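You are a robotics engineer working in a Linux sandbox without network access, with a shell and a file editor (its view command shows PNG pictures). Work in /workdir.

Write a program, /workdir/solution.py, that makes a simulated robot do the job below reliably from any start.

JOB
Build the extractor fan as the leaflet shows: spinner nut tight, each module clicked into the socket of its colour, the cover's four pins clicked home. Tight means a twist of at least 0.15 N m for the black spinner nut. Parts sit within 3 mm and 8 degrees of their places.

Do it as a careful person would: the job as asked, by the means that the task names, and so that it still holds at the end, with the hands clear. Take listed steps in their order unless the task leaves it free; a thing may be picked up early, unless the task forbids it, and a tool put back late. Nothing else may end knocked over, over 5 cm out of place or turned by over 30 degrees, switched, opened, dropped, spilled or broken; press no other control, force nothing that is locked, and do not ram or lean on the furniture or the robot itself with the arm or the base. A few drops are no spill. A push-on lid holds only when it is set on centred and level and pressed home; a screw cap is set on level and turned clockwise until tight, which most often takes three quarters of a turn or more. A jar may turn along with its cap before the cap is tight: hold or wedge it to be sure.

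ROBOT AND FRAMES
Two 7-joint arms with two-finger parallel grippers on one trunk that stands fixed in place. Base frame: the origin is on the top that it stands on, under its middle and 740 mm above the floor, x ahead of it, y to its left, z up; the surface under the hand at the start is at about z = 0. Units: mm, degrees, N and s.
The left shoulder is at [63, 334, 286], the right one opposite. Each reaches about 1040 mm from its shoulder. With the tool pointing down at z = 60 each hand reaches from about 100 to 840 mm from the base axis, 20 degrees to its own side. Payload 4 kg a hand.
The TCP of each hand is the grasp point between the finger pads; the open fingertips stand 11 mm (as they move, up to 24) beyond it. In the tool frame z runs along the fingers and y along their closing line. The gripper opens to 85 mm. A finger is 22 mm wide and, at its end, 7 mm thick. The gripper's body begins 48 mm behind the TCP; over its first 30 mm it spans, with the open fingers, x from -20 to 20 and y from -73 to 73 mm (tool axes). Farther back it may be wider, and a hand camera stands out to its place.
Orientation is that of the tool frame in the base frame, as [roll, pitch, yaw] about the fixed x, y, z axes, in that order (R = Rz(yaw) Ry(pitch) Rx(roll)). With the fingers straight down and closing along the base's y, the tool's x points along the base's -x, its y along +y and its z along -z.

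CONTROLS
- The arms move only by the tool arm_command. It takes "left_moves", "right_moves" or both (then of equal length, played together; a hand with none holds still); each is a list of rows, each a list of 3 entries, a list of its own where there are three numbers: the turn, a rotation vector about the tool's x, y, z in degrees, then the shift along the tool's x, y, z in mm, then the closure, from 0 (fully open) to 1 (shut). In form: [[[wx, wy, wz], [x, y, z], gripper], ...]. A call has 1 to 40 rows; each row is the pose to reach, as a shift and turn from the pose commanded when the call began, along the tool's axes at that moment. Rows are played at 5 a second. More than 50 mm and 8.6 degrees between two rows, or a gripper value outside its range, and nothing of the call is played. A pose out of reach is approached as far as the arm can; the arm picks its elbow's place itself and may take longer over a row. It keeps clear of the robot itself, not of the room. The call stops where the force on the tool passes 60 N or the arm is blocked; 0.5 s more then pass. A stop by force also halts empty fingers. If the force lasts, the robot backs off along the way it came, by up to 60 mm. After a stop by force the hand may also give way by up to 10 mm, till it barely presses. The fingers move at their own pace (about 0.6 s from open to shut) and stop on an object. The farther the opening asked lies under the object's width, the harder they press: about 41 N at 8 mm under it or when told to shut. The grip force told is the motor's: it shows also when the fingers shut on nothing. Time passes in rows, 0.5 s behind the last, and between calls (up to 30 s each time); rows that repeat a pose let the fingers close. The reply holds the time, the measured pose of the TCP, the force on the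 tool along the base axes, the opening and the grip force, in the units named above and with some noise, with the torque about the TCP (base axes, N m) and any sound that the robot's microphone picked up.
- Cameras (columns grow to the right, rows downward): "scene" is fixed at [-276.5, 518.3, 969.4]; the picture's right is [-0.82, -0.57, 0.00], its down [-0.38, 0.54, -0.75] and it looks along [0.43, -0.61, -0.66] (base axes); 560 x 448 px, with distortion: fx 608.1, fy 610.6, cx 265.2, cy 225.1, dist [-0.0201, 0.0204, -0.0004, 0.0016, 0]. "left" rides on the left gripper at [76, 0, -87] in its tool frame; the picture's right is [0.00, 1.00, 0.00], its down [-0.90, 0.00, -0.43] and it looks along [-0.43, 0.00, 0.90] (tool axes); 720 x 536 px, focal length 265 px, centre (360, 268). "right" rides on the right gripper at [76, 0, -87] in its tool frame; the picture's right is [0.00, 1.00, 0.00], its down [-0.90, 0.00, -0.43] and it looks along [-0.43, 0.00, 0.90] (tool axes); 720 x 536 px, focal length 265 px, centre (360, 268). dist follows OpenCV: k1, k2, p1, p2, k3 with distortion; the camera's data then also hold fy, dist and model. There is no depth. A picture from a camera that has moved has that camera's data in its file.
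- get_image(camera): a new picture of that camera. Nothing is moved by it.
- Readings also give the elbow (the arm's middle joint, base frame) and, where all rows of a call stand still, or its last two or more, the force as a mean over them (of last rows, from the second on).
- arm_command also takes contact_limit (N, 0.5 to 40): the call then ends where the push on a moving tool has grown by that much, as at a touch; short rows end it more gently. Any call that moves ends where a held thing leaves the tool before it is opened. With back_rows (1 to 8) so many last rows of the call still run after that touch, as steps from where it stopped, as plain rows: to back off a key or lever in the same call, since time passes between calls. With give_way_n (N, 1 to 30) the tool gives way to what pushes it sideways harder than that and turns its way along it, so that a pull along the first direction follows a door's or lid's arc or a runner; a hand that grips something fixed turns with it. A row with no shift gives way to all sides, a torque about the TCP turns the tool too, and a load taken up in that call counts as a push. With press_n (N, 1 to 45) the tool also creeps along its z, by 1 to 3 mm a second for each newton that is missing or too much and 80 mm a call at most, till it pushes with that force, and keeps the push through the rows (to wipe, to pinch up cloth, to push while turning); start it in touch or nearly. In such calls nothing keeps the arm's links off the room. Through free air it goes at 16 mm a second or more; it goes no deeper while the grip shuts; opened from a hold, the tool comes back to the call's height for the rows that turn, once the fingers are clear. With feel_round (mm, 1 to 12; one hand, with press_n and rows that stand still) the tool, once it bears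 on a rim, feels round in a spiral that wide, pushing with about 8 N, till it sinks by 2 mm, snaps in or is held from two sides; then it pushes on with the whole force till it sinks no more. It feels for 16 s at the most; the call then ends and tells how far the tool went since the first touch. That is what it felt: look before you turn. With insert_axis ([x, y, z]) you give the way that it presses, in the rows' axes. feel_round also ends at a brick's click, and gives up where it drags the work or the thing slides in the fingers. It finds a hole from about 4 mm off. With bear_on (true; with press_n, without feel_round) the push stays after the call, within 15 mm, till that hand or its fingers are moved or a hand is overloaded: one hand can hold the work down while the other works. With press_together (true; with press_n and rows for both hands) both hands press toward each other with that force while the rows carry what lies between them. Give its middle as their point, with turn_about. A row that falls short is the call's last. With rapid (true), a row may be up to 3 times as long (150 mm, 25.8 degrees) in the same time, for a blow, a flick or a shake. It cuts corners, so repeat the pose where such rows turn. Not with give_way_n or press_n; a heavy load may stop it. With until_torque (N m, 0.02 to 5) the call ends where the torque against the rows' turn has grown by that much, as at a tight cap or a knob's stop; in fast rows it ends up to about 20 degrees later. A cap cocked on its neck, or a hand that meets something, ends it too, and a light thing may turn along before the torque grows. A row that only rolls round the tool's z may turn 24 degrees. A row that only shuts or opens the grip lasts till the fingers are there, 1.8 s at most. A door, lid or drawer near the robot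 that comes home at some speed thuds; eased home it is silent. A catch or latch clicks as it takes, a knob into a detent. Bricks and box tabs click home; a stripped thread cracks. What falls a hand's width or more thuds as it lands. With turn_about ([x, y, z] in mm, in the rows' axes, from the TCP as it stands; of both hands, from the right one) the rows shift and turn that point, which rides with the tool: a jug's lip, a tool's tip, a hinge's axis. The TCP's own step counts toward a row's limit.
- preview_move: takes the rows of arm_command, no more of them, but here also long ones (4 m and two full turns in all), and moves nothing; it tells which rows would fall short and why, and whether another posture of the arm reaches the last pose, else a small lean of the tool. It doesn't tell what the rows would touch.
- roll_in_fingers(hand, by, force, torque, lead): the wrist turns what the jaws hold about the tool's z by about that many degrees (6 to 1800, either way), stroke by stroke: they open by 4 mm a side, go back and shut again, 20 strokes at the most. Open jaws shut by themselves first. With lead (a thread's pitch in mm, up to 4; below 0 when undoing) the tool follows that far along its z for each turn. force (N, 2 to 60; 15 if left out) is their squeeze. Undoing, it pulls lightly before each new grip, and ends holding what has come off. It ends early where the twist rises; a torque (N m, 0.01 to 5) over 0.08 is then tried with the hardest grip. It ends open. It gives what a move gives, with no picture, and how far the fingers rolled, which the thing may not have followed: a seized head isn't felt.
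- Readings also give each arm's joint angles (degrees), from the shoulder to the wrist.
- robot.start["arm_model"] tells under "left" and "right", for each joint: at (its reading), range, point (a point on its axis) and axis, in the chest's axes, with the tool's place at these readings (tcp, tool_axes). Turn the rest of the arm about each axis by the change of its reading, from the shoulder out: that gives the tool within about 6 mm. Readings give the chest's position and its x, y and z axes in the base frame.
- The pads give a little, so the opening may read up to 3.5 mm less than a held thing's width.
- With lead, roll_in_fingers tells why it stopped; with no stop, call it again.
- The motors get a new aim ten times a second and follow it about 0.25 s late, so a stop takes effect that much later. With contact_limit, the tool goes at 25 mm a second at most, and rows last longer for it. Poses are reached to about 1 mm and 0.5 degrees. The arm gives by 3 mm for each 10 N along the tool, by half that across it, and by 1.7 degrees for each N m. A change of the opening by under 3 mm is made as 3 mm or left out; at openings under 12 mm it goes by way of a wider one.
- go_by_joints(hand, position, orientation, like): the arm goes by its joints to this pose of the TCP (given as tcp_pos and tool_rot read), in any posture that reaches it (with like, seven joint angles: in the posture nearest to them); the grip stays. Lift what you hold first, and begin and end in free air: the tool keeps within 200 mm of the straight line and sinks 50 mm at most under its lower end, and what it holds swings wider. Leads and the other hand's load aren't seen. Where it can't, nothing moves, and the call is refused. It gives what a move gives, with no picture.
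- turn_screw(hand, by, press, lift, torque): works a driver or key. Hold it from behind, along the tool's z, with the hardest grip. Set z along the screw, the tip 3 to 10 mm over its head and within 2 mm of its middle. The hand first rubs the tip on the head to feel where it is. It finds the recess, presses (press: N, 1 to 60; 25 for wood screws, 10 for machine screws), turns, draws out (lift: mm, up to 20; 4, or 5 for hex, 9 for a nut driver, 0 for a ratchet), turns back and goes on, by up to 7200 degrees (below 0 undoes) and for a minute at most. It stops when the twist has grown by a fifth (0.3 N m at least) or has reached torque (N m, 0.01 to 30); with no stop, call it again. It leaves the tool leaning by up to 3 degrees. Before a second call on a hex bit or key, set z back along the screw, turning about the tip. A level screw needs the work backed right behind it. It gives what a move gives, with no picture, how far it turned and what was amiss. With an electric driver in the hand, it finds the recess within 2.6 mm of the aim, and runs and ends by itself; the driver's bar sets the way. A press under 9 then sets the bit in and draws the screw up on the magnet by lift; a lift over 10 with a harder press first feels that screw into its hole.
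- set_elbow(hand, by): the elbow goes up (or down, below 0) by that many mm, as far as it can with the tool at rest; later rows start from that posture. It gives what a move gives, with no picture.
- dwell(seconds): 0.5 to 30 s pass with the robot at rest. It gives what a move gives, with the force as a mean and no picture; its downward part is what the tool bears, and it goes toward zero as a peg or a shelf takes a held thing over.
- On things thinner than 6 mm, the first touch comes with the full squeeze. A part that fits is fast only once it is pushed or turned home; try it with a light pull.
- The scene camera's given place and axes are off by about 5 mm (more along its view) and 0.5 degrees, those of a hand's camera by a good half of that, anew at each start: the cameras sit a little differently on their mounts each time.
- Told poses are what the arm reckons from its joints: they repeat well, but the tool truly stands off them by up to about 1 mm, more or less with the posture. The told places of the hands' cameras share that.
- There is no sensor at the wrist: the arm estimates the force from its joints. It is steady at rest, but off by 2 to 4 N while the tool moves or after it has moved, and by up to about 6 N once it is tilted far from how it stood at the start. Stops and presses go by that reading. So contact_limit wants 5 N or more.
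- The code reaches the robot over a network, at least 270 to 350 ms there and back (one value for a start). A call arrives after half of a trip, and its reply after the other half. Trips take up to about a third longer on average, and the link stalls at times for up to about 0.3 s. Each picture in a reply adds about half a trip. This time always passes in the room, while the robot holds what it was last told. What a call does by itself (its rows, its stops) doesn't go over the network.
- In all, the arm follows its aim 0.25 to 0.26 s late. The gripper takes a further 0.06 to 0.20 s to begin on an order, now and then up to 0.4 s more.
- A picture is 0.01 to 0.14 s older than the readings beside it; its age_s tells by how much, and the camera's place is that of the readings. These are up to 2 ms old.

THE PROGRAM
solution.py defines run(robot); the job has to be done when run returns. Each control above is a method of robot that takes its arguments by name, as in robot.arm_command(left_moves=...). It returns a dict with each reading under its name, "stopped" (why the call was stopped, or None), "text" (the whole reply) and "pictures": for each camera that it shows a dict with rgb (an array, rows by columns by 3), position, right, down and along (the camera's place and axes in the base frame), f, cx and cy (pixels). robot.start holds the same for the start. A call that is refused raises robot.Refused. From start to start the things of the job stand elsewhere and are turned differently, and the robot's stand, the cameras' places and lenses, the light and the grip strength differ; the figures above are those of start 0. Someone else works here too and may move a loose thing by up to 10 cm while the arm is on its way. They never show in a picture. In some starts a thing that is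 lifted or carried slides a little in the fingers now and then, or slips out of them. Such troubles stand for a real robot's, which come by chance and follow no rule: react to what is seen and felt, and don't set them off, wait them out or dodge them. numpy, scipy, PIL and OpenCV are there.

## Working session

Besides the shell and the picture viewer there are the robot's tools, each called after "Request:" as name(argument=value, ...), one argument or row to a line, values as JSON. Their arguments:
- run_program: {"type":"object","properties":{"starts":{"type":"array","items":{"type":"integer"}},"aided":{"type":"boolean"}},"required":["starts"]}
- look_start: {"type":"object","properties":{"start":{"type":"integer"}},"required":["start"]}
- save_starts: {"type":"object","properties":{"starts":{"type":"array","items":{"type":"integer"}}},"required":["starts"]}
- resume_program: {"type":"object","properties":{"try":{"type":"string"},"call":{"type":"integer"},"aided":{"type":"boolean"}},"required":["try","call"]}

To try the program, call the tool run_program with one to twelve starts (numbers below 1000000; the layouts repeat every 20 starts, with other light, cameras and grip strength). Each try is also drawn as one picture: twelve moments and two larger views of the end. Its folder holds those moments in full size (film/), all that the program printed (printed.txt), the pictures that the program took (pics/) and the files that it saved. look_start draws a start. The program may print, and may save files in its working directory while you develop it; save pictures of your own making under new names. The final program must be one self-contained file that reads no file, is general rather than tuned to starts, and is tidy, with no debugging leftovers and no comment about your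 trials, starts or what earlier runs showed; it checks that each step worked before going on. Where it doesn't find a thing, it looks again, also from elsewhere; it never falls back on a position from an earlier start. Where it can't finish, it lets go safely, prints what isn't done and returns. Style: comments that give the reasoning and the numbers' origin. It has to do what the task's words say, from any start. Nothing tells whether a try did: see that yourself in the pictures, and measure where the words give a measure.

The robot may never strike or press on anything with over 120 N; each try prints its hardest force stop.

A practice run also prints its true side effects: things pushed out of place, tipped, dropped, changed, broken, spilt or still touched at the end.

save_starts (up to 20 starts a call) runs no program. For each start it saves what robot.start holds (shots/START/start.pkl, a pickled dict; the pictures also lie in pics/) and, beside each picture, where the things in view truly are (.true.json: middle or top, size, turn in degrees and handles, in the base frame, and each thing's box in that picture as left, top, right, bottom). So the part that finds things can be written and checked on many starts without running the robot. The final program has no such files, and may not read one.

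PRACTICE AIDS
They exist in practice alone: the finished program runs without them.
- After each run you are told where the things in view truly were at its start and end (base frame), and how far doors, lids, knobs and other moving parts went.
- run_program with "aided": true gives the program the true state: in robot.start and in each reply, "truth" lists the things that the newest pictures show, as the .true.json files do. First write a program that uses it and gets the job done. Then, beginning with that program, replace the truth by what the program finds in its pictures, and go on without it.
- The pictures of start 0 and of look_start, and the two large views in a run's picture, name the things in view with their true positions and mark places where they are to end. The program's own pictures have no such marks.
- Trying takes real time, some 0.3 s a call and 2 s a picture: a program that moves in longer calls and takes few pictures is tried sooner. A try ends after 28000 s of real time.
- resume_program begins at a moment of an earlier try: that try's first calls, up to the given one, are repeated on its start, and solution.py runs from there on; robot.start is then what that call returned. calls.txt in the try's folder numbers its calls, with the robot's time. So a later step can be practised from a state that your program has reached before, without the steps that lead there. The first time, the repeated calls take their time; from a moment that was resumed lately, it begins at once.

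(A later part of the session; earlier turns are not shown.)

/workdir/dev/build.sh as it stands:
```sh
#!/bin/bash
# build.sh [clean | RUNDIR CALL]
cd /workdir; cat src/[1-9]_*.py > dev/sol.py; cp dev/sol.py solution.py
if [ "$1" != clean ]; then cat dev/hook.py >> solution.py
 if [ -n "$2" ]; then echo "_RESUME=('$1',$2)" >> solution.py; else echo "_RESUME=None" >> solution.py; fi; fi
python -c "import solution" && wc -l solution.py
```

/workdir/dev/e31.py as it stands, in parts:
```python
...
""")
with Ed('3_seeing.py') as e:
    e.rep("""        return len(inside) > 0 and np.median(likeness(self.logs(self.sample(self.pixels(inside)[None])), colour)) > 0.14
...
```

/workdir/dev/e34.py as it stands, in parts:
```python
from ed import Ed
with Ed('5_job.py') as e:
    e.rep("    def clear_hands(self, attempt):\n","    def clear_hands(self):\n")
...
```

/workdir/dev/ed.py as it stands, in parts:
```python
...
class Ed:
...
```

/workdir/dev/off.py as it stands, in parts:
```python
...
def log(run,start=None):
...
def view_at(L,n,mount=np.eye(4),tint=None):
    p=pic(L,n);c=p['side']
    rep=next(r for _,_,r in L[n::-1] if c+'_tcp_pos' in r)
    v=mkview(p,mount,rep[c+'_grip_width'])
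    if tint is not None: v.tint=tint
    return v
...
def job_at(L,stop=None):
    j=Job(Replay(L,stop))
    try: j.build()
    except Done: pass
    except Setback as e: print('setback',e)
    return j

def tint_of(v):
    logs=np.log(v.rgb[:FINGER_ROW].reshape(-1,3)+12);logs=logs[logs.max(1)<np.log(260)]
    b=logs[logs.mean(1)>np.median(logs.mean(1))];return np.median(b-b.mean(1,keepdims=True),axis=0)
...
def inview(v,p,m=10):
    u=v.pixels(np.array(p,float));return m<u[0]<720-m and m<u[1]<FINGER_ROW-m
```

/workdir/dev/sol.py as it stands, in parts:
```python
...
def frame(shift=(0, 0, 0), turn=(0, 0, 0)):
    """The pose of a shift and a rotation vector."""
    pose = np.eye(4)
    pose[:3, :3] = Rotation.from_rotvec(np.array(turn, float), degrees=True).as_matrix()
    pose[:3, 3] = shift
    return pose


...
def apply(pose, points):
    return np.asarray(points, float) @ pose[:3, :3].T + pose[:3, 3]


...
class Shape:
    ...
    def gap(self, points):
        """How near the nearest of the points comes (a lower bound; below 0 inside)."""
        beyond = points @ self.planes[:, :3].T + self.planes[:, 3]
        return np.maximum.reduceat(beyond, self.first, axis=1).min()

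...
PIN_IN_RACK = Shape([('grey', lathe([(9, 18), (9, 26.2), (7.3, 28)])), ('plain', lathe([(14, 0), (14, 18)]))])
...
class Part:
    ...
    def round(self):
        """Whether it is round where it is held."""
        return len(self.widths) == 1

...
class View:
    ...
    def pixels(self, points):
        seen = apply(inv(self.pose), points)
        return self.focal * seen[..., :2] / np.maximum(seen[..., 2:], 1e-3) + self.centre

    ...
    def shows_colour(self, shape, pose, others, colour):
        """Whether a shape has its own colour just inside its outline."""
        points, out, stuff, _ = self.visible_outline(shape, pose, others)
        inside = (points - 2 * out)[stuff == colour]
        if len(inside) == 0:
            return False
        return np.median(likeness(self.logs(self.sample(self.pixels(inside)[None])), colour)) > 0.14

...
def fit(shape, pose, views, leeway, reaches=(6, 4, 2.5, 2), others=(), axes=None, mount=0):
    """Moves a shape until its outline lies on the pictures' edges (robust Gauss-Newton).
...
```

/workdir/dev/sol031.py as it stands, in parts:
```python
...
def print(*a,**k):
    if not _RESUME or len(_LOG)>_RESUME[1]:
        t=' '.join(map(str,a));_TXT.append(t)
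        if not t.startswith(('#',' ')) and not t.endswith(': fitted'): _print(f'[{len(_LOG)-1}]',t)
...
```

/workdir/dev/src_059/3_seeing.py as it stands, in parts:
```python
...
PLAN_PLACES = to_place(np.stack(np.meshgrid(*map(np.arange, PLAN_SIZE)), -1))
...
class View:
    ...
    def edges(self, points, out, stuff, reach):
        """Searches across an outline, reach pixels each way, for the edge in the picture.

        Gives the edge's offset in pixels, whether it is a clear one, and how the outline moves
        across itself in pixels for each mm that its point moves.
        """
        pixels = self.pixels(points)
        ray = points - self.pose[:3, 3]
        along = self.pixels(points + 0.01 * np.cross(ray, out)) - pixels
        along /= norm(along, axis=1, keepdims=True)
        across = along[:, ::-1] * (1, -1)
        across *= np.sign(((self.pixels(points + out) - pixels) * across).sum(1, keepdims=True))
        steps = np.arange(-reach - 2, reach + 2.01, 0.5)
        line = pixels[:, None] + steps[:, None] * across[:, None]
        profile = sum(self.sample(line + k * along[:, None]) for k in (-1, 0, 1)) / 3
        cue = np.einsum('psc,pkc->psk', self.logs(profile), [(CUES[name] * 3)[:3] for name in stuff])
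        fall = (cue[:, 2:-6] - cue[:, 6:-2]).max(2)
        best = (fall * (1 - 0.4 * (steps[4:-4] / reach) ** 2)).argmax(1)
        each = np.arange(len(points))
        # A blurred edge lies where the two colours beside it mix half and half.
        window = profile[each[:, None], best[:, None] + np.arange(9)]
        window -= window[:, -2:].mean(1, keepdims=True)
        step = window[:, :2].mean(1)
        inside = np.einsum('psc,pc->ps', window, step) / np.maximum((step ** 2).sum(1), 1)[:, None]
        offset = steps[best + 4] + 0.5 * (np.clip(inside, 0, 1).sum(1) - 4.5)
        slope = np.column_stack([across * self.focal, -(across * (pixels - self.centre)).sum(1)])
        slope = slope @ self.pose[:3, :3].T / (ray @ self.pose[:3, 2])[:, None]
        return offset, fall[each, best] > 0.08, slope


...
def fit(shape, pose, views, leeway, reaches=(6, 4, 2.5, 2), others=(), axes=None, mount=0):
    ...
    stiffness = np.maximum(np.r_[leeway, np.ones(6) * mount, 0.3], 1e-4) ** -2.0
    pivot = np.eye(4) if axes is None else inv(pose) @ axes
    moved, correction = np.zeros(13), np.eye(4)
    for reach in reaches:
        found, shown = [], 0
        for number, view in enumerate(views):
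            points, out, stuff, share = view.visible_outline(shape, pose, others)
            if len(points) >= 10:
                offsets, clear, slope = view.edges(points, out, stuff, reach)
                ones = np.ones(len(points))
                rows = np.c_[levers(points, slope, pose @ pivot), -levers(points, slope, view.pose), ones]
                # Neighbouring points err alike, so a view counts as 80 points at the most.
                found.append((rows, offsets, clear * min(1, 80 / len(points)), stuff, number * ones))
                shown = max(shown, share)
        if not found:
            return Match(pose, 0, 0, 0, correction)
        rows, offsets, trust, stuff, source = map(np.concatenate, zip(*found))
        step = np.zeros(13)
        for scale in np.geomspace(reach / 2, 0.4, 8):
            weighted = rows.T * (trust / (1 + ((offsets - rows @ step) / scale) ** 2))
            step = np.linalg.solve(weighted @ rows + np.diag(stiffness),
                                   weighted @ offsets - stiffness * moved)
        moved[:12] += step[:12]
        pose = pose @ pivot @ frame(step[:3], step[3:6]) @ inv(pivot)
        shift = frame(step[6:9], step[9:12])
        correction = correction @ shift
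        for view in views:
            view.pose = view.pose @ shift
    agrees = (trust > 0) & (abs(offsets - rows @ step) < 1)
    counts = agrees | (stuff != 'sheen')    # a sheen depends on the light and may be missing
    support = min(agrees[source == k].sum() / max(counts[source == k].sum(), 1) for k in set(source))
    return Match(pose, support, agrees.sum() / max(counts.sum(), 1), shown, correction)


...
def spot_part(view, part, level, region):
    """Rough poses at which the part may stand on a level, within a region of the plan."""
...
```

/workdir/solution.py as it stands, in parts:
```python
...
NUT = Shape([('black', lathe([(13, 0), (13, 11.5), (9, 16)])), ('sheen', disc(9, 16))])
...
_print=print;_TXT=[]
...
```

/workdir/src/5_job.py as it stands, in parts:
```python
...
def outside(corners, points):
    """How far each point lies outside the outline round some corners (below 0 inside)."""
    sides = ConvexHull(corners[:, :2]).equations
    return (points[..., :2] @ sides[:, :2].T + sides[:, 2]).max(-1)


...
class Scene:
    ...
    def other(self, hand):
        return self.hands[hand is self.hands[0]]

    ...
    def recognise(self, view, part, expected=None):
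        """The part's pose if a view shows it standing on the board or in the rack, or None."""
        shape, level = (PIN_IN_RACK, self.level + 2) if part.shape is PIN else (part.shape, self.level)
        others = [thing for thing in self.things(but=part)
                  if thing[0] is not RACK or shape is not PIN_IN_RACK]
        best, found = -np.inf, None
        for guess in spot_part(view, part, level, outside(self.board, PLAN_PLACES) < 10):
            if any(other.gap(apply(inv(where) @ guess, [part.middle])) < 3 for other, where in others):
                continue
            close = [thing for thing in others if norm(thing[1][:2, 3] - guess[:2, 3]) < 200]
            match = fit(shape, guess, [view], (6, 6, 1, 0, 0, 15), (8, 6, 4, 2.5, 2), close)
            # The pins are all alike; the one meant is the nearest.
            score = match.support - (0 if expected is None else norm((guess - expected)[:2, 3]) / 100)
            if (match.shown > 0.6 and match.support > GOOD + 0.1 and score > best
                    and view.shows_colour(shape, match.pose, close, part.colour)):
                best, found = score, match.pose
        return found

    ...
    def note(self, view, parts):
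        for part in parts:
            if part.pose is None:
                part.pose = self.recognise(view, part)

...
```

```bash
cd /workdir; cat src/4_hand.py
```

```text
# ---------------------------------------------------------------------------------------- hands

CAMERA = np.array([76, 0, -87])     # in the tool's frame
# Points on the underside of the camera, round the gripper's body and round the wrist.
BODY = np.array([*product((65, 100), (-45, 0, 45), [-70]),
                 *product((-50, 45), (-45, 0, 45), (*range(-100, -200, -15), -250, -310))])
WRIST = 309.5                       # from the TCP back to the wrist's centre (from arm_model)
REACH = (260, 715)                  # from shoulder to wrist, with the elbow 4 degrees off its stops
UPRIGHT = (-60, 47)                 # leaning farther at the board, the wrist or the camera meets it
HEADROOM = 330                      # well over the top of the leaflet, the tallest thing about
PLAIN = (0, 12, 0, 85, 0, 83, 0)    # joint angles: elbow up, fingers down, high in front of the shoulder


def tip_length(width):
    """How far the fingertips stand beyond the TCP: they swing on links 57 mm long."""
    return np.sqrt(57.15 ** 2 - (width / 2 - 6.5) ** 2) - 33.4


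def tool_pose(at, yaw, lean=0):
    """Fingers down, the camera opposite to the yaw's bearing; a lean lowers the camera."""
    return frame(at, (0, 0, yaw)) @ frame(turn=(0, 180 - lean, 0))


def finger_corners(width):
    """The convex pieces of both fingers in the tool's frame: pad, back, inner and outer link."""
    face, tip = width / 2, tip_length(width)
    pieces = [[(11, face, tip), (11, face + 8, tip), (11, face, tip - 38), (11, face + 8, tip - 38)],
              [(8, face + 8, tip - 6), (8, face + 14, tip - 10), (15, face + 8, -48), (15, face + 31, -40)],
              [(20, face, tip - 40), (20, face + 16, tip - 40), (20, 0, -55), (20, 30, -55)],
              [(14, face + 8, tip - 52), (14, face + 26, tip - 47), (14, 50, -88), (14, 73, -78)]]
    return [np.array([(i * x, side * y, z) for x, y, z in piece for i in (-1, 1)])
            for piece in pieces for side in (-1, 1)]


def hand_points(width):
    """Points all over the fingers, and on the rest of the hand, in the tool's frame."""
    midpoints = [(piece[:, None] + piece)[np.triu_indices(8)] / 2 for piece in finger_corners(width)]
    return np.vstack([BODY, *midpoints])


def lean_against(held):
    """The tool's lean when what it holds is upright."""
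    return np.degrees(np.arctan2(-held[0, 2], -held[2, 2]))


def grips(part):
    """The ways to hold a part across its axis with the closing line level: (cost, tool pose, width)."""
    first = bearing(part.pose[2]) if part.round and part.fallen else 0
    leans = (-50, -45, -35, -15, 0, 15, 35, 40) if part.fallen else (0, 10, 20, -10, 30, -20)
    # A low, narrow part that stands beside something tall can be taken with one side of the pads.
    shifts = (0, -8, 8) if (part.shape is NUT or not part.round) and not part.fallen else (0,)
    for lean, turn, shift in product(leans, range(0, 360, 15 if part.round else 90), shifts):
        side, width = spun(part.pose, first + turn), part.widths[turn // 90 % len(part.widths)]
        against = wrap(lean + np.degrees(np.arctan2(-side[2, 0], side[2, 2])))
        if abs(side[2, 1]) > 0.45 or shift * lean > 0:
            continue
        # A leaning finger dips with one corner; the part then sits 4 mm nearer to that corner.
        height = part.waist if part.fallen else part.grip + 7 * abs(np.sin(np.radians(against)))
        tips = side @ frame((shift, 0, height), (0, 180 - against, 0))
        pose = tips @ frame((-4 * np.sign(lean), 0, -tip_length(width)))
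        futile = UPRIGHT[1] < against < -UPRIGHT[0]      # nearly enough to stand it up
        yield abs(against) / 3 + 30 * abs(side[2, 1]) + 12 * futile + 0.7 * abs(shift), pose, width


class Hand:
    """One arm with its gripper and camera."""

    def __init__(self, robot, side):
        self.robot, self.side = robot, side
        self.model = model = robot.start['arm_model'][side]
        self.chest = frame(robot.start['chest position'])
        self.shoulder = apply(self.chest, (*model['point'][0][:2], 0))
        self.outward = np.sign(self.shoulder[1])
        # +1 if the last joint's reading grows with the tool's yaw
        self.sense = -np.sign(np.dot(model['axis'][6], model['tool_axes'][2]))
        self.mount, self.tint = np.eye(4), None
        self.closure = 0.0
        self.load = self.held = None    # the part in the fingers, and its pose in the tool's frame
        self.heard = ''
        self.balked = []                # poses that the arm failed to reach
        self.read(robot.start)

    def call(self, control, **arguments):
        try:
            return getattr(self.robot, control)(**arguments)
        except self.robot.Refused as refusal:
            raise Setback(f'{control} was refused: {refusal}') from None

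    def read(self, reply, aim=None):
        """Takes in a reply; aim is the pose that the call commanded, where that is known."""
        self.pose = frame(reply[f'{self.side}_tcp_pos'])
        self.pose[:3, :3] = Rotation.from_euler('xyz', reply[f'{self.side}_tool_rot'],
                                                degrees=True).as_matrix()
        # Rows count from the commanded pose, which isn't told. The true one scatters round it by
        # 0.3 mm and stays behind it under a push; a stop brings the two together again.
        miss = np.eye(4) if aim is None else inv(self.pose) @ aim
        keep = 0.7 if norm(miss[:3, 3]) < 1.5 else 0 if reply['stopped'] else 1
        self.aim = self.pose @ frame(keep * miss[:3, 3], keep * turn_of(miss))
        self.width = reply[f'{self.side}_grip_width']
        self.joints = reply[f'{self.side}_joint angles']
        self.heard += reply.get('heard') or ''
        stopped = reply['stopped'] or ''
        if self.load and ('left the tool' in stopped or self.width < min(self.load.widths) - 5):
            lost, self.load = self.load, None
            # It is looked for under the hand, standing as it stood before.
            lost.pose = frame((*(self.pose @ self.held - lost.pose)[:2, 3], 0)) @ lost.pose
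            raise Setback(f'the {lost.name} slipped out of the fingers')
        return stopped

    def bearing(self, point):
        return bearing(point[:2] - self.shoulder[:2])

    def rest(self, y):
        """An easy pose high over the table."""
        at = np.array([390, y, 280])
        return tool_pose(at, self.bearing(at) + 180)

    def pose_for(self, joints):
        """The tool's pose at some joint angles."""
        model, pose = self.model, self.chest
        for angle, at, point, axis in zip(joints, model['at'], model['point'], model['axis']):
            pose = pose @ frame(point, np.multiply(axis, angle - at)) @ inv(frame(point))
        tool = frame(model['tcp'])
        tool[:3, :3] = np.transpose(model['tool_axes'])
        return pose @ tool

    def above(self, pose, height):
        """A pose, raised if need be until neither the hand nor its load reaches below a height."""
        points = hand_points(self.width)
        if self.load:
            points = np.vstack([points, apply(self.held, self.load.shape.corners)])
        return raised(pose, max(0, height - apply(pose, points)[:, 2].min()))

    def cramped(self, pose):
        """Whether the arm would have to fold nearly to its stop for a pose."""
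        return norm(apply(pose, (0, 0, -WRIST)) - self.shoulder) < REACH[0] - 15

    def strain(self, pose):
        """How awkward a pose is for this arm; infinite if it can't take it."""
        wrist = apply(pose, (0, 0, -WRIST))
        # The last joint is at its middle with the camera turned away from the shoulder.
        twist = abs(wrap(yaw_of(pose) - self.bearing(wrist) - 180))
        reach, from_other_arm = norm(wrist - self.shoulder), norm(wrist[:2] - self.shoulder[:2] * (1, -1))
        by_trunk = wrist[0] < self.shoulder[0] + 40
        if twist > 135 or by_trunk or from_other_arm < 150 or not REACH[0] < reach < REACH[1]:
            return np.inf
        # Folded up, stretched out or near the other arm, it swings its elbow far to move.
        awkward = (2 * (1 - ramp(reach, REACH[0], REACH[0] + 70)) + 8 * ramp(reach, REACH[1] - 50, REACH[1])
                   + 3 * (1 - ramp(from_other_arm, 150, 200)))
        failures = sum(near(pose, other, 60, angle) for other in self.balked for angle in (35, 181))
        return (twist / 90) ** 2 + awkward + 3 * failures

    def play(self, poses, **options):
        """Plays poses as rows, 20 a call so that none turns by half a circle. Tells why it stopped."""
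        for first in range(0, len(poses), 20):
            batch = poses[first:first + 20]
            steps = [inv(self.aim) @ pose for pose in batch]
            rows = [[turn_of(step).tolist(), step[:3, 3].tolist(), self.closure] for step in steps]
            reply = self.call('arm_command', **{f'{self.side}_moves': rows}, **options)
            stopped = self.read(reply, None if 'press_n' in options else batch[-1])
            if stopped:
                return stopped
            if not options and not near(self.pose, self.aim, 1.5, 1.5):
                self.aim = self.pose    # nothing pushes, so it stands where it is commanded to
                if not near(self.pose, batch[-1], 8, 5):
                    return 'it fell short'
        return ''

    def way(self, goals, pace):
        """The poses on straight lines through some goals, pace mm apart."""
        poses, here, joint = [], self.aim, self.joints[6]
        for goal in goals:
            # Turn the way round that keeps the last joint within its range.
            swing = wrap(self.bearing(goal[:3, 3]) - self.bearing(here[:3, 3]))
            turn = min(wrap(yaw_of(goal) - yaw_of(here)) + np.array([0, -360, 360]),
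                       key=lambda angle: abs(joint + self.sense * (angle - swing)))
            joint += self.sense * (turn - swing)
            rest = turn_of(inv(here) @ frame(turn=(0, 0, -turn)) @ goal)
            shift = goal[:3, 3] - here[:3, 3]
            count = int(max(norm(shift) / pace, (abs(turn) + norm(rest)) / 8)) + 1
            for share in np.arange(1, count + 1) / count:
                poses.append(frame(turn=(0, 0, share * turn)) @ here @ frame(turn=share * rest))
                poses[-1][:3, 3] = here[:3, 3] + share * shift
            here = goal
        return poses

    def move(self, *goals, pace=40):
        """Goes through free air to the goals in turn."""
        stopped = self.play(self.way(goals, pace) + [goals[-1]])
        if stopped:
            self.balked.append(goals[-1])
            raise Balk(f'the {self.side} hand did not arrive: {stopped}')

    def raise_elbow(self):
        """Left alone, the elbow drifts sideways from move to move until the shoulder meets its stops."""
        self.read(self.call('set_elbow', hand=self.side, by=200), self.aim)

    def unwind(self):
        """Takes the arm back into its plain posture if work close to the trunk has wound it up."""
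        if abs(self.joints[2]) < 65 and abs(self.joints[4]) < 120:
            return
        with suppress(Balk):    # with a joint at its end, it gets only part of the way
            self.move(self.above(self.pose, HEADROOM), pace=25)
        # No straight line leads back. The joints go in turn: the arm, the wrist's rolls, then its bend.
        # While it rolls, the wrist is bent only a little, so that the hand sweeps a narrow cone.
        roll, bend, last = self.joints[4], max(self.joints[5], -25), self.joints[6]
        for posture in ((*PLAIN[:4], roll, bend, last), (*PLAIN[:4], 0, bend, 0), PLAIN):
            steps = int(abs(np.subtract(posture, self.joints)).max() / 35) + 1
            for joints in np.linspace(self.joints, posture, steps + 1)[1:]:
                pose = self.above(self.pose_for(joints), HEADROOM)
                angles = Rotation.from_matrix(pose[:3, :3]).as_euler('xyz', degrees=True)
                with suppress(self.robot.Refused):      # the way to the next step may still be open
                    self.read(self.robot.go_by_joints(hand=self.side, position=pose[:3, 3].tolist(),
                                                      orientation=angles.tolist(), like=joints.tolist()))

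    def rise(self, height, pace=10):
        self.move(raised(self.aim, height), pace=pace)

    def lower(self, depth, force, pace=2):
        """Goes straight down by depth, or until it bears on something with up to force."""
        count = min(int(abs(depth) / pace) + 1, 20)
        stopped = self.play([raised(self.aim, -depth * (k + 1) / count) for k in range(count)],
                            contact_limit=force)
        if self.pose[2, 3] - self.aim[2, 3] > 1.5:  # ease off, or it would spring down as the fingers open
            self.play([self.pose])
        return stopped

    def open_to(self, width):
        self.load = None
        self.closure = float(np.clip(1 - width / 85, 0, 1))
        self.play([self.aim] * 2)

    def roll(self, by, force=15, **options):
        """Screws what lies between the jaws, which end open. Tells whether its twist stopped that."""
        self.load, stopped, way = None, '', 1 if by > 0 else -1
        while way * by >= 6 and not stopped:    # a call lasts a minute at the most
            reply = self.call('roll_in_fingers', hand=self.side, by=by, force=force,
                              lead=way * THREAD_PITCH, **options)
            stopped = self.read(reply)
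            by -= way * max(way * reply.get('fingers rolled', 0), 30)
        self.closure = 1 - self.width / 85
        return 'twist' in stopped

    def look(self):
        fingers = Shape([('plain', corners) for corners in finger_corners(self.width)])
        view = View(self.call('get_image', camera=self.side)['pictures'][self.side], self.mount,
                    [(fingers, self.pose)])
        if self.tint is None:
            # The first picture is a wide one; its brighter parts are the grey table and white things.
            logs = view.logs(view.rgb[:FINGER_ROW].reshape(-1, 3))
            logs = logs[logs.max(1) < np.log(260)]
            bright = logs[logs.mean(1) > np.median(logs.mean(1))]
            self.tint = np.median(bright - bright.mean(1, keepdims=True), axis=0)
        view.tint = self.tint
        return view
```

```bash
cd /workdir; cat dev/off.py dev/t64.py; ls runs | tail -14; grep -n "recognised\|get_image" runs/058_start331/log.txt | head -30; ls runs/058_start331/pics | head -40
```

```text
"""offline helpers"""
import sys,glob,json,pickle,os
sys.path.insert(0,'/workdir/dev')
import numpy as np,cv2
import sol
from sol import *
from common import save,grid,crop
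def rundir(run,st='*'): return glob.glob(f'/workdir/runs/{run:03d}_start{st}')[0]
def pics(run,st='*'):
    out=[]
    for f in sorted(glob.glob(rundir(run,st)+'/pics/*.png'),key=lambda f:int(os.path.basename(f).split('_')[0])):
        if os.path.basename(f).startswith('000'): continue
        p=json.load(open(f[:-4]+'.json'));p['rgb']=cv2.imread(f)[...,::-1].copy();p['side']=f[:-4].split('_')[-1];out.append(p)
    return out
CAM=frame(CAMERA);a=np.arcsin(0.43);CAM[:3,:3]=np.transpose([[0,1,0],[-np.cos(a),0,-np.sin(a)],[-np.sin(a),0,np.cos(a)]])
def mkview(p,mount=np.eye(4),width=85):
    v=View(p,np.eye(4),[]);tool=v.pose@inv(CAM);v.tool=tool
    v.hides=[(Shape([('plain',c) for c in finger_corners(width)]),tool)];v.pose=v.pose@mount
    return v
def draw(v,things,k=4,box=None,others=(),reach=2):
    pts=np.vstack([v.pixels(apply(w,s.corners)) for s,w in things])
    if box is None:
        box=[*np.maximum(pts.min(0)-15,0).astype(int),*np.minimum(pts.max(0)+15,(720,536)).astype(int)]
    im=crop(np.uint8(v.rgb),box,k).copy()
    for s,w in things:
        P,o,st,sh=v.visible_outline(s,w,others)
        if len(P)==0: continue
        off,ok,_=v.edges(P,o,st,reach)
        for q,f,c in zip((v.pixels(P)-box[:2]+0.5)*k-0.5,off,ok):
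            cv2.circle(im,tuple(np.round(q).astype(int).tolist()),1,(0,255,0) if c and abs(f)<1 else (255,0,255) if c else (255,255,0),-1)
    return im
def show(m): return f"sup {m.support:.2f} shown {m.shown:.2f} at {m.pose[:3,3].round(1)} yaw {yaw_of(m.pose):.1f} tilt {tilt_of(m.pose):.1f} mount {m.mount[:3,3].round(1)} {turn_of(m.mount).round(2)}"
def cost_of(shape,groups,leeway=(2,2,0,0,0,2)):
    tot=[]
    for pose,views,oth in groups:
        m=fit(shape,pose,views,leeway,(3,2),oth)
        for v in views:
            p,o,s,_=v.visible_outline(shape,m.pose,oth)
            if len(p)<10: continue
            off,ok,_=v.edges(p,o,s,2.5)
            tot.append(np.where(ok,np.log1p((off/0.6)**2),2).mean())
    return np.mean(tot)
def descend(make,x,groups,steps=(1,0.5,0.25),leeway=(2,2,0,0,0,2),free=None):
    x=dict(x);best=cost_of(make(**x),groups,leeway);print('start',round(best,3))
    for st in steps:
        for _ in range(3):
            ch=False
            for k in free or x:
                for d in (st,-st):
                    while True:
                        y={**x,k:x[k]+d};c=cost_of(make(**y),groups,leeway)
                        if c<best-1e-3: best,x,ch=c,y,True
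                        else: break
            if not ch: break
        print(st,round(best,3),x)
    return x
def log(run,start=None):
    d=glob.glob(f'/workdir/runs/{run:03d}_start{start if start is not None else "*"}')[0]
    L=pickle.load(open(d+'/x_log.pkl','rb'))
    fs=[f for f in sorted(glob.glob(d+'/pics/*.png'),key=lambda f:int(os.path.basename(f).split('_')[0])) if not os.path.basename(f).startswith('000')]
    k=0
    for m,kw,rep in L[1:]:
        for c,p in rep['pictures'].items():
            if 'file' in p: continue
            assert fs[k].endswith(c+'.png'),(fs[k],c)
            p['file']=fs[k];k+=1
    return L
def pic(L,n):
    (c,p),=L[n][2]['pictures'].items()
    return {**p,'rgb':cv2.imread(p['file'])[...,::-1].copy(),'side':c}
def view_at(L,n,mount=np.eye(4),tint=None):
    p=pic(L,n);c=p['side']
    rep=next(r for _,_,r in L[n::-1] if c+'_tcp_pos' in r)
    v=mkview(p,mount,rep[c+'_grip_width'])
    if tint is not None: v.tint=tint
    return v
class Done(BaseException): pass
class Replay:
    replay=True
    class Refused(Exception): pass
    def __init__(s,L,stop=None): s.L=L;s.n=0;s.start=L[0][2];s.stop=stop or len(L)-1
    def __getattr__(s,k):
        def f(**kw):
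            s.n+=1
            if s.n>s.stop: raise Done()
            m,kw0,rep=s.L[s.n]
            if m!=k: print('DIVERGED at',s.n,m,k);raise Done()
            if rep['pictures']: p=pic(s.L,s.n);rep={**rep,'pictures':{p['side']:p}}
            return rep
        return f
def job_at(L,stop=None):
    j=Job(Replay(L,stop))
    try: j.build()
    except Done: pass
    except Setback as e: print('setback',e)
    return j

def tint_of(v):
    logs=np.log(v.rgb[:FINGER_ROW].reshape(-1,3)+12);logs=logs[logs.max(1)<np.log(260)]
    b=logs[logs.mean(1)>np.median(logs.mean(1))];return np.median(b-b.mean(1,keepdims=True),axis=0)
TRUE={'motor':(415,-10,9),'impeller':(227,60,9),'nut':(415,-90,9),'blue module':(195,-28,9),'green module':(195,-84,9),'orange module':(245,-28,9),'red module':(245,-84,9),'cover':(331,-420,9),'pin 1':(201,-355,11),'pin 2':(201,-400,11),'pin 3':(201,-445,11),'pin 4':(201,-490,11)}
def shots():
    for s in sorted(map(int,os.listdir('/workdir/shots'))):
        st=pickle.load(open(f'/workdir/shots/{s}/start.pkl','rb'))
        for c in ('left','right'):
            v=mkview(st['pictures'][c]);v.tint=tint_of(v);v.name=f'{s}{c[0]}';yield v
def inview(v,p,m=10):
    u=v.pixels(np.array(p,float));return m<u[0]<720-m and m<u[1]<FINGER_ROW-m
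from off import *
def sheet(run,st,lo,hi,target,half,k,cols,name,near=260):
    d=rundir(run,st);calls=[l.split() for l in open(d+'/calls.txt')];looks=[int(c[0]) for c in calls if c[-1]=='get_image']
    fs=[f for f in sorted(glob.glob(d+'/pics/*.png'),key=lambda f:int(os.path.basename(f).split('_')[0])) if not os.path.basename(f).startswith('000')]
    ims=[]
    for n,f in zip(looks,fs):
        if not lo<=n<=hi: continue
        p=json.load(open(f[:-4]+'.json'));p['rgb']=cv2.imread(f)[...,::-1].copy();v=mkview(p)
        u=v.pixels(np.array(target,float));dist=norm(v.pose[:3,3]-target)
        if not(10<u[0]<710 and 10<u[1]<400) or dist>near: continue
        h=int(half*265/dist);im=cv2.getRectSubPix(p['rgb'],(2*h,2*h),(float(u[0]),float(u[1])));im=cv2.resize(im,(k,k),interpolation=cv2.INTER_CUBIC)
        cv2.putText(im,f"{n}{f.split('_')[-1][0]}",(3,16),0,0.55,(255,255,0),2);ims.append(im)
    ims=ims[:cols*4];ims+=[np.zeros_like(ims[0])]*(-len(ims)%cols)
    cv2.imwrite(name,np.vstack([np.hstack(ims[i:i+cols]) for i in range(0,len(ims),cols)])[...,::-1])
if __name__=='__main__':
    sheet(59,515,60,260,(230,-95,25),75,210,6,'o.png',420)
    sheet(59,517,255,374,(332,-212,98),28,210,6,'o2.png',260)
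052_start338
058_start331
058_start401
058_start437
058_start450
058_start463
058_start474
059_start515
059_start516
059_start517
059_start519
059_start520
060_start517
061_start515
29:   recognised motor n31 at [415.   -9.5   8.8] yaw 1.1 tilt 0
30:   recognised impeller n31 at [225.3  59.9   9. ] yaw 0.2 tilt 0
31:   recognised nut n31 at [415.5 -90.1   8.8] yaw 2.6 tilt 0
32:   recognised red module n31 at [243.1 -85.1   8.8] yaw -0.9 tilt 0
33:   recognised green module n31 at [193.6 -85.3   8.7] yaw 0.2 tilt 0
34:   recognised orange module n31 at [242.9 -28.    8.8] yaw -0.1 tilt 0
35:   recognised blue module n31 at [193.1 -28.3   8.8] yaw 3.7 tilt 0
36:   recognised cover n31 at [ 331.2 -421.4   10.3] yaw -180.7 tilt 0
37:   recognised pin 1 n31 at [ 414.8 -103.5   10.8] yaw 0.8 tilt 0
63:   recognised pin 2 n66 at [ 198.7 -400.2   10.9] yaw -0.5 tilt 0
64:   recognised pin 3 n66 at [ 198.9 -445.5   10.9] yaw -1.1 tilt 0
65:   recognised pin 4 n66 at [ 198.8 -355.    10.9] yaw 1.9 tilt 0
67:   recognised motor n68 at [414.   -9.8   8.8] yaw -0.0 tilt 0
95:   recognised impeller n88 at [226.   59.9   9.7] yaw 0.2 tilt 0
123:   recognised nut n108 at [413.8 -90.    8.9] yaw 0.1 tilt 0
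200:   recognised red module n175 at [243.9 -83.5   8.8] yaw 0.1 tilt 0
233:   recognised green module n200 at [194.  -83.5   8.8] yaw -0.3 tilt 0
241:   recognised green module n207 at [291.1 -78.2   8.8] yaw -180.9 tilt 0
243:   recognised green module n209 at [289.6 -78.3   8.6] yaw -0.5 tilt 0
000_left.json
000_left.png
000_right.json
000_right.png
000_scene.json
000_scene.png
009_right.json
009_right.png
013_left.json
013_left.png
016_left.json
016_left.png
018_left.json
018_left.png
024_left.json
024_left.png
032_right.json
032_right.png
036_right.json
036_right.png
038_right.json
038_right.png
041_right.json
041_right.png
046_right.json
046_right.png
051_right.json
051_right.png
055_right.json
055_right.png
059_right.json
059_right.png
064_right.json
064_right.png
069_right.json
069_right.png
071_right.json
071_right.png
074_right.json
074_right.png
```

```bash
cd /workdir; dev/build.sh clean; cd dev; cat > t70.py <<'E'
from off import *
L=log(58,331)
ims=[]
for n,(m,kw,rep) in enumerate(L):
    if m=='get_image' and kw['camera']=='right':
        v=view_at(L,n)
        if n<20: tint=tint_of(v)
        v.tint=tint
        t=np.array([199,-445,35.])
        if inview(v,t):
            d=norm(v.pose[:3,3]-t)
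            r=[]
            for y in (-355,-400,-445,-490):
                mt=fit(PIN_IN_RACK,frame((199,y,11)),[v],(6,6,1,0,0,15),(8,6,4,2.5,2))
                r.append(f'{mt.support:.2f}/{mt.shown:.2f}/{v.shows_colour(PIN_IN_RACK,mt.pose,[],"grey")}')
            print(n,round(d),r)
            if d<420:
                u=v.pixels(t);h=int(80*265/d)
                im=cv2.getRectSubPix(np.uint8(v.rgb),(2*h,h),(float(u[0]),float(u[1])));im=cv2.resize(im,(600,300),interpolation=cv2.INTER_CUBIC)
                cv2.putText(im,str(n),(3,16),0,0.55,(255,0,0),2);ims.append(im)
ims=ims[:6];ims+=[ims[0]*0]*(len(ims)%2)
cv2.imwrite('o.png',np.vstack([np.hstack(ims[i:i+2]) for i in range(0,len(ims),2)])[...,::-1])
E
python t70.py
```

```text
1565 solution.py
31 334 ['0.33/1.00/True', '0.29/1.00/True', '0.21/1.00/True', '0.17/1.00/True']
35 337 ['0.50/1.00/True', '0.43/1.00/True', '0.46/1.00/True', '0.42/1.00/True']
45 278 ['0.52/1.00/True', '0.48/1.00/True', '0.52/1.00/True', '0.59/1.00/True']
55 320 ['0.48/1.00/True', '0.42/1.00/True', '0.48/1.00/True', '0.43/1.00/True']
```

View /workdir/dev/o.png

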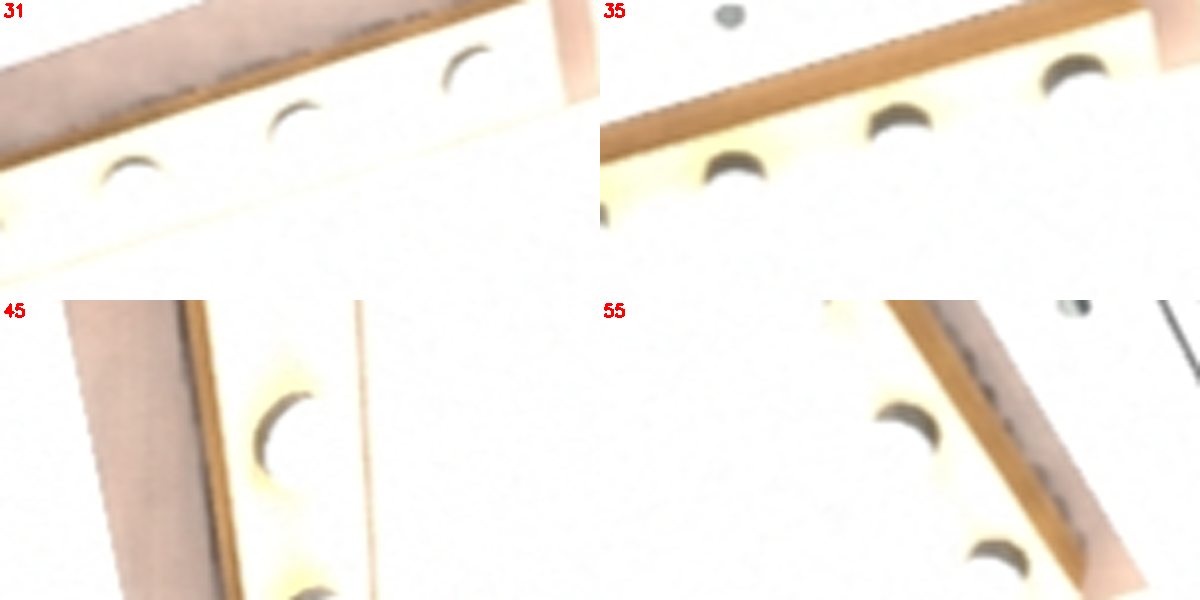

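```bash
cd /workdir; cp -r src dev/src_061; cd dev; cat > e1.py <<'E'
from ed import Ed
with Ed('3_seeing.py') as e:
    e.rep('''        Gives the edge's offset in pixels, whether it is a clear one, and how the outline moves
        across itself in pixels for each mm that its point moves.
''','''        Gives the edge's offset in pixels, whether it is a clear one, how much it counts if there is
        none, and how the outline moves across itself in pixels for each mm that its point moves.
''')
    e.rep('''        return offset, fall[each, best] > 0.08, slope
''','''        # A sheen depends on the light and may be missing; so may an edge where the picture is burnt out.
        due = (stuff != 'sheen') * np.where(profile[:, abs(steps) < 2].min((1, 2)) > 235, 0.25, 1)
        return offset, fall[each, best] > 0.08, due, slope
''')
    e.rep('offsets, clear, slope = view.edges','offsets, clear, due, slope = view.edges')
    e.rep('clear * min(1, 80 / len(points)), stuff, number * ones))','clear * min(1, 80 / len(points)), due, number * ones))')
    e.rep('rows, offsets, trust, stuff, source =','rows, offsets, trust, due, source =')
    e.rep('''    counts = agrees | (stuff != 'sheen')    # a sheen depends on the light and may be missing
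''','''    counts = np.maximum(agrees, due)
''')
with Ed('5_job.py') as e:
    e.rep('''        best, found = -np.inf, None
        for guess in spot_part(view, part, level, outside(self.board, PLAN_PLACES) < 10):
            if any(other.gap(apply(inv(where) @ guess, [part.middle])) < 3 for other, where in others):
                continue
''','''        guesses = spot_part(view, part, level, outside(self.board, PLAN_PLACES) < 10)
        if expected is not None:
            guesses.append(expected)
        best, found, core = -np.inf, None, [(0, 0, 5), part.middle]
        for guess in guesses:
            if any(other.gap(apply(inv(where) @ guess, core)) < 3 for other, where in others):
                continue
''')
E
python e1.py; sed -i 's/off,ok,_=v.edges/off,ok,_,_=v.edges/' off.py; cd ..; dev/build.sh clean; cd dev; python t70.py
cat > t71.py <<'E'
from off import *
L=log(58,331)
j=job_at(L,31)
print('board',j.board is not None,[(p.name,None if p.pose is None else p.pose[:3,3].round()) for p in j.parts])
pin=j.parts[-1]
for p in j.parts[-4:]: p.pose=None
for n,(m,kw,rep) in enumerate(L):
    if m=='get_image' and n<130:
        h=j.hands[kw['camera']=='right'];v=view_at(L,n,h.mount,h.tint)
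        out=[]
        for p in j.parts[-4:]: p.pose=None
        j.note(v,j.parts[-4:])
        print(n,kw['camera'],[p.pose[:2,3].round().tolist() for p in j.parts[-4:] if p.pose is not None])
E
python t71.py
```

```text
1570 solution.py
31 334 ['0.46/1.00/True', '0.44/1.00/True', '0.42/1.00/True', '0.34/1.00/True']
35 337 ['0.76/1.00/True', '0.75/1.00/True', '0.77/1.00/True', '0.70/1.00/True']
45 278 ['0.81/1.00/True', '0.79/1.00/True', '0.81/1.00/True', '0.79/1.00/True']
55 320 ['0.75/1.00/True', '0.71/1.00/True', '0.75/1.00/True', '0.71/1.00/True']
board True [('motor', array([415.,  -9.,   9.])), ('impeller', array([225.,  60.,   9.])), ('nut', array([415., -90.,   9.])), ('red module', array([243., -85.,   9.])), ('green module', array([194., -85.,   9.])), ('orange module', array([243., -28.,   9.])), ('blue module', array([193., -28.,   9.])), ('cover', array([ 331., -421.,   10.])), ('pin 1', None), ('pin 2', None), ('pin 3', None), ('pin 4', None)]
7 right []
10 left []
12 left []
14 left []
18 left []
24 right []
27 right []
29 right []
31 right []
35 right []
39 right []
42 right []
45 right []
49 right []
53 right []
55 right []
57 right []
59 right []
66 left [[199.0, -400.0], [199.0, -446.0], [199.0, -355.0], [199.0, -491.0]]
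68 left []
70 left []
77 left [[200.0, -356.0]]
79 left [[200.0, -356.0]]
84 left [[200.0, -356.0], [200.0, -401.0]]
86 left []
88 left []
90 left []
97 left [[200.0, -401.0], [200.0, -356.0]]
99 left [[200.0, -356.0]]
104 left [[200.0, -356.0]]
106 left []
108 left []
110 left []
117 left [[200.0, -356.0]]
119 left [[200.0, -356.0]]
126 left [[201.0, -357.0]]
```

```bash
cd /workdir; dev/build.sh; cat >> solution.py <<'E'
ATTEMPTS=6
_grips=grips;_FORCE=[True]
def grips(part):
    for cost,pose,width in _grips(part):
        if _FORCE[0] and (part.shape is NUT or 'module' in part.name) and not part.fallen and abs((inv(pose)@part.pose)[0,3])>5: cost-=9
        yield cost,pose,width
_run0=_run
def _run(r):
    _FORCE[0]=np.mean(r.start['pictures']['right']['rgb'][:290].min(2)>250)<0.45
    _print('forced',_FORCE[0]);_run0(r)
E
python -c "import solution"; python - <<'E'
import cv2,numpy as np,glob
for f in ['runs/058_start331/pics/000_right.png']+sorted(glob.glob('runs/059*/pics/000_right.png')): print(f,np.mean(cv2.imread(f)[:290].min(2)>250))
E
```

```text
1661 solution.py
runs/058_start331/pics/000_right.png 0.5145785440613027
runs/059_start515/pics/000_right.png 0.0
runs/059_start516/pics/000_right.png 0.003199233716475096
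runs/059_start517/pics/000_right.png 0.0
runs/059_start519/pics/000_right.png 0.02043582375478927
runs/059_start520/pics/000_right.png 0.0
```

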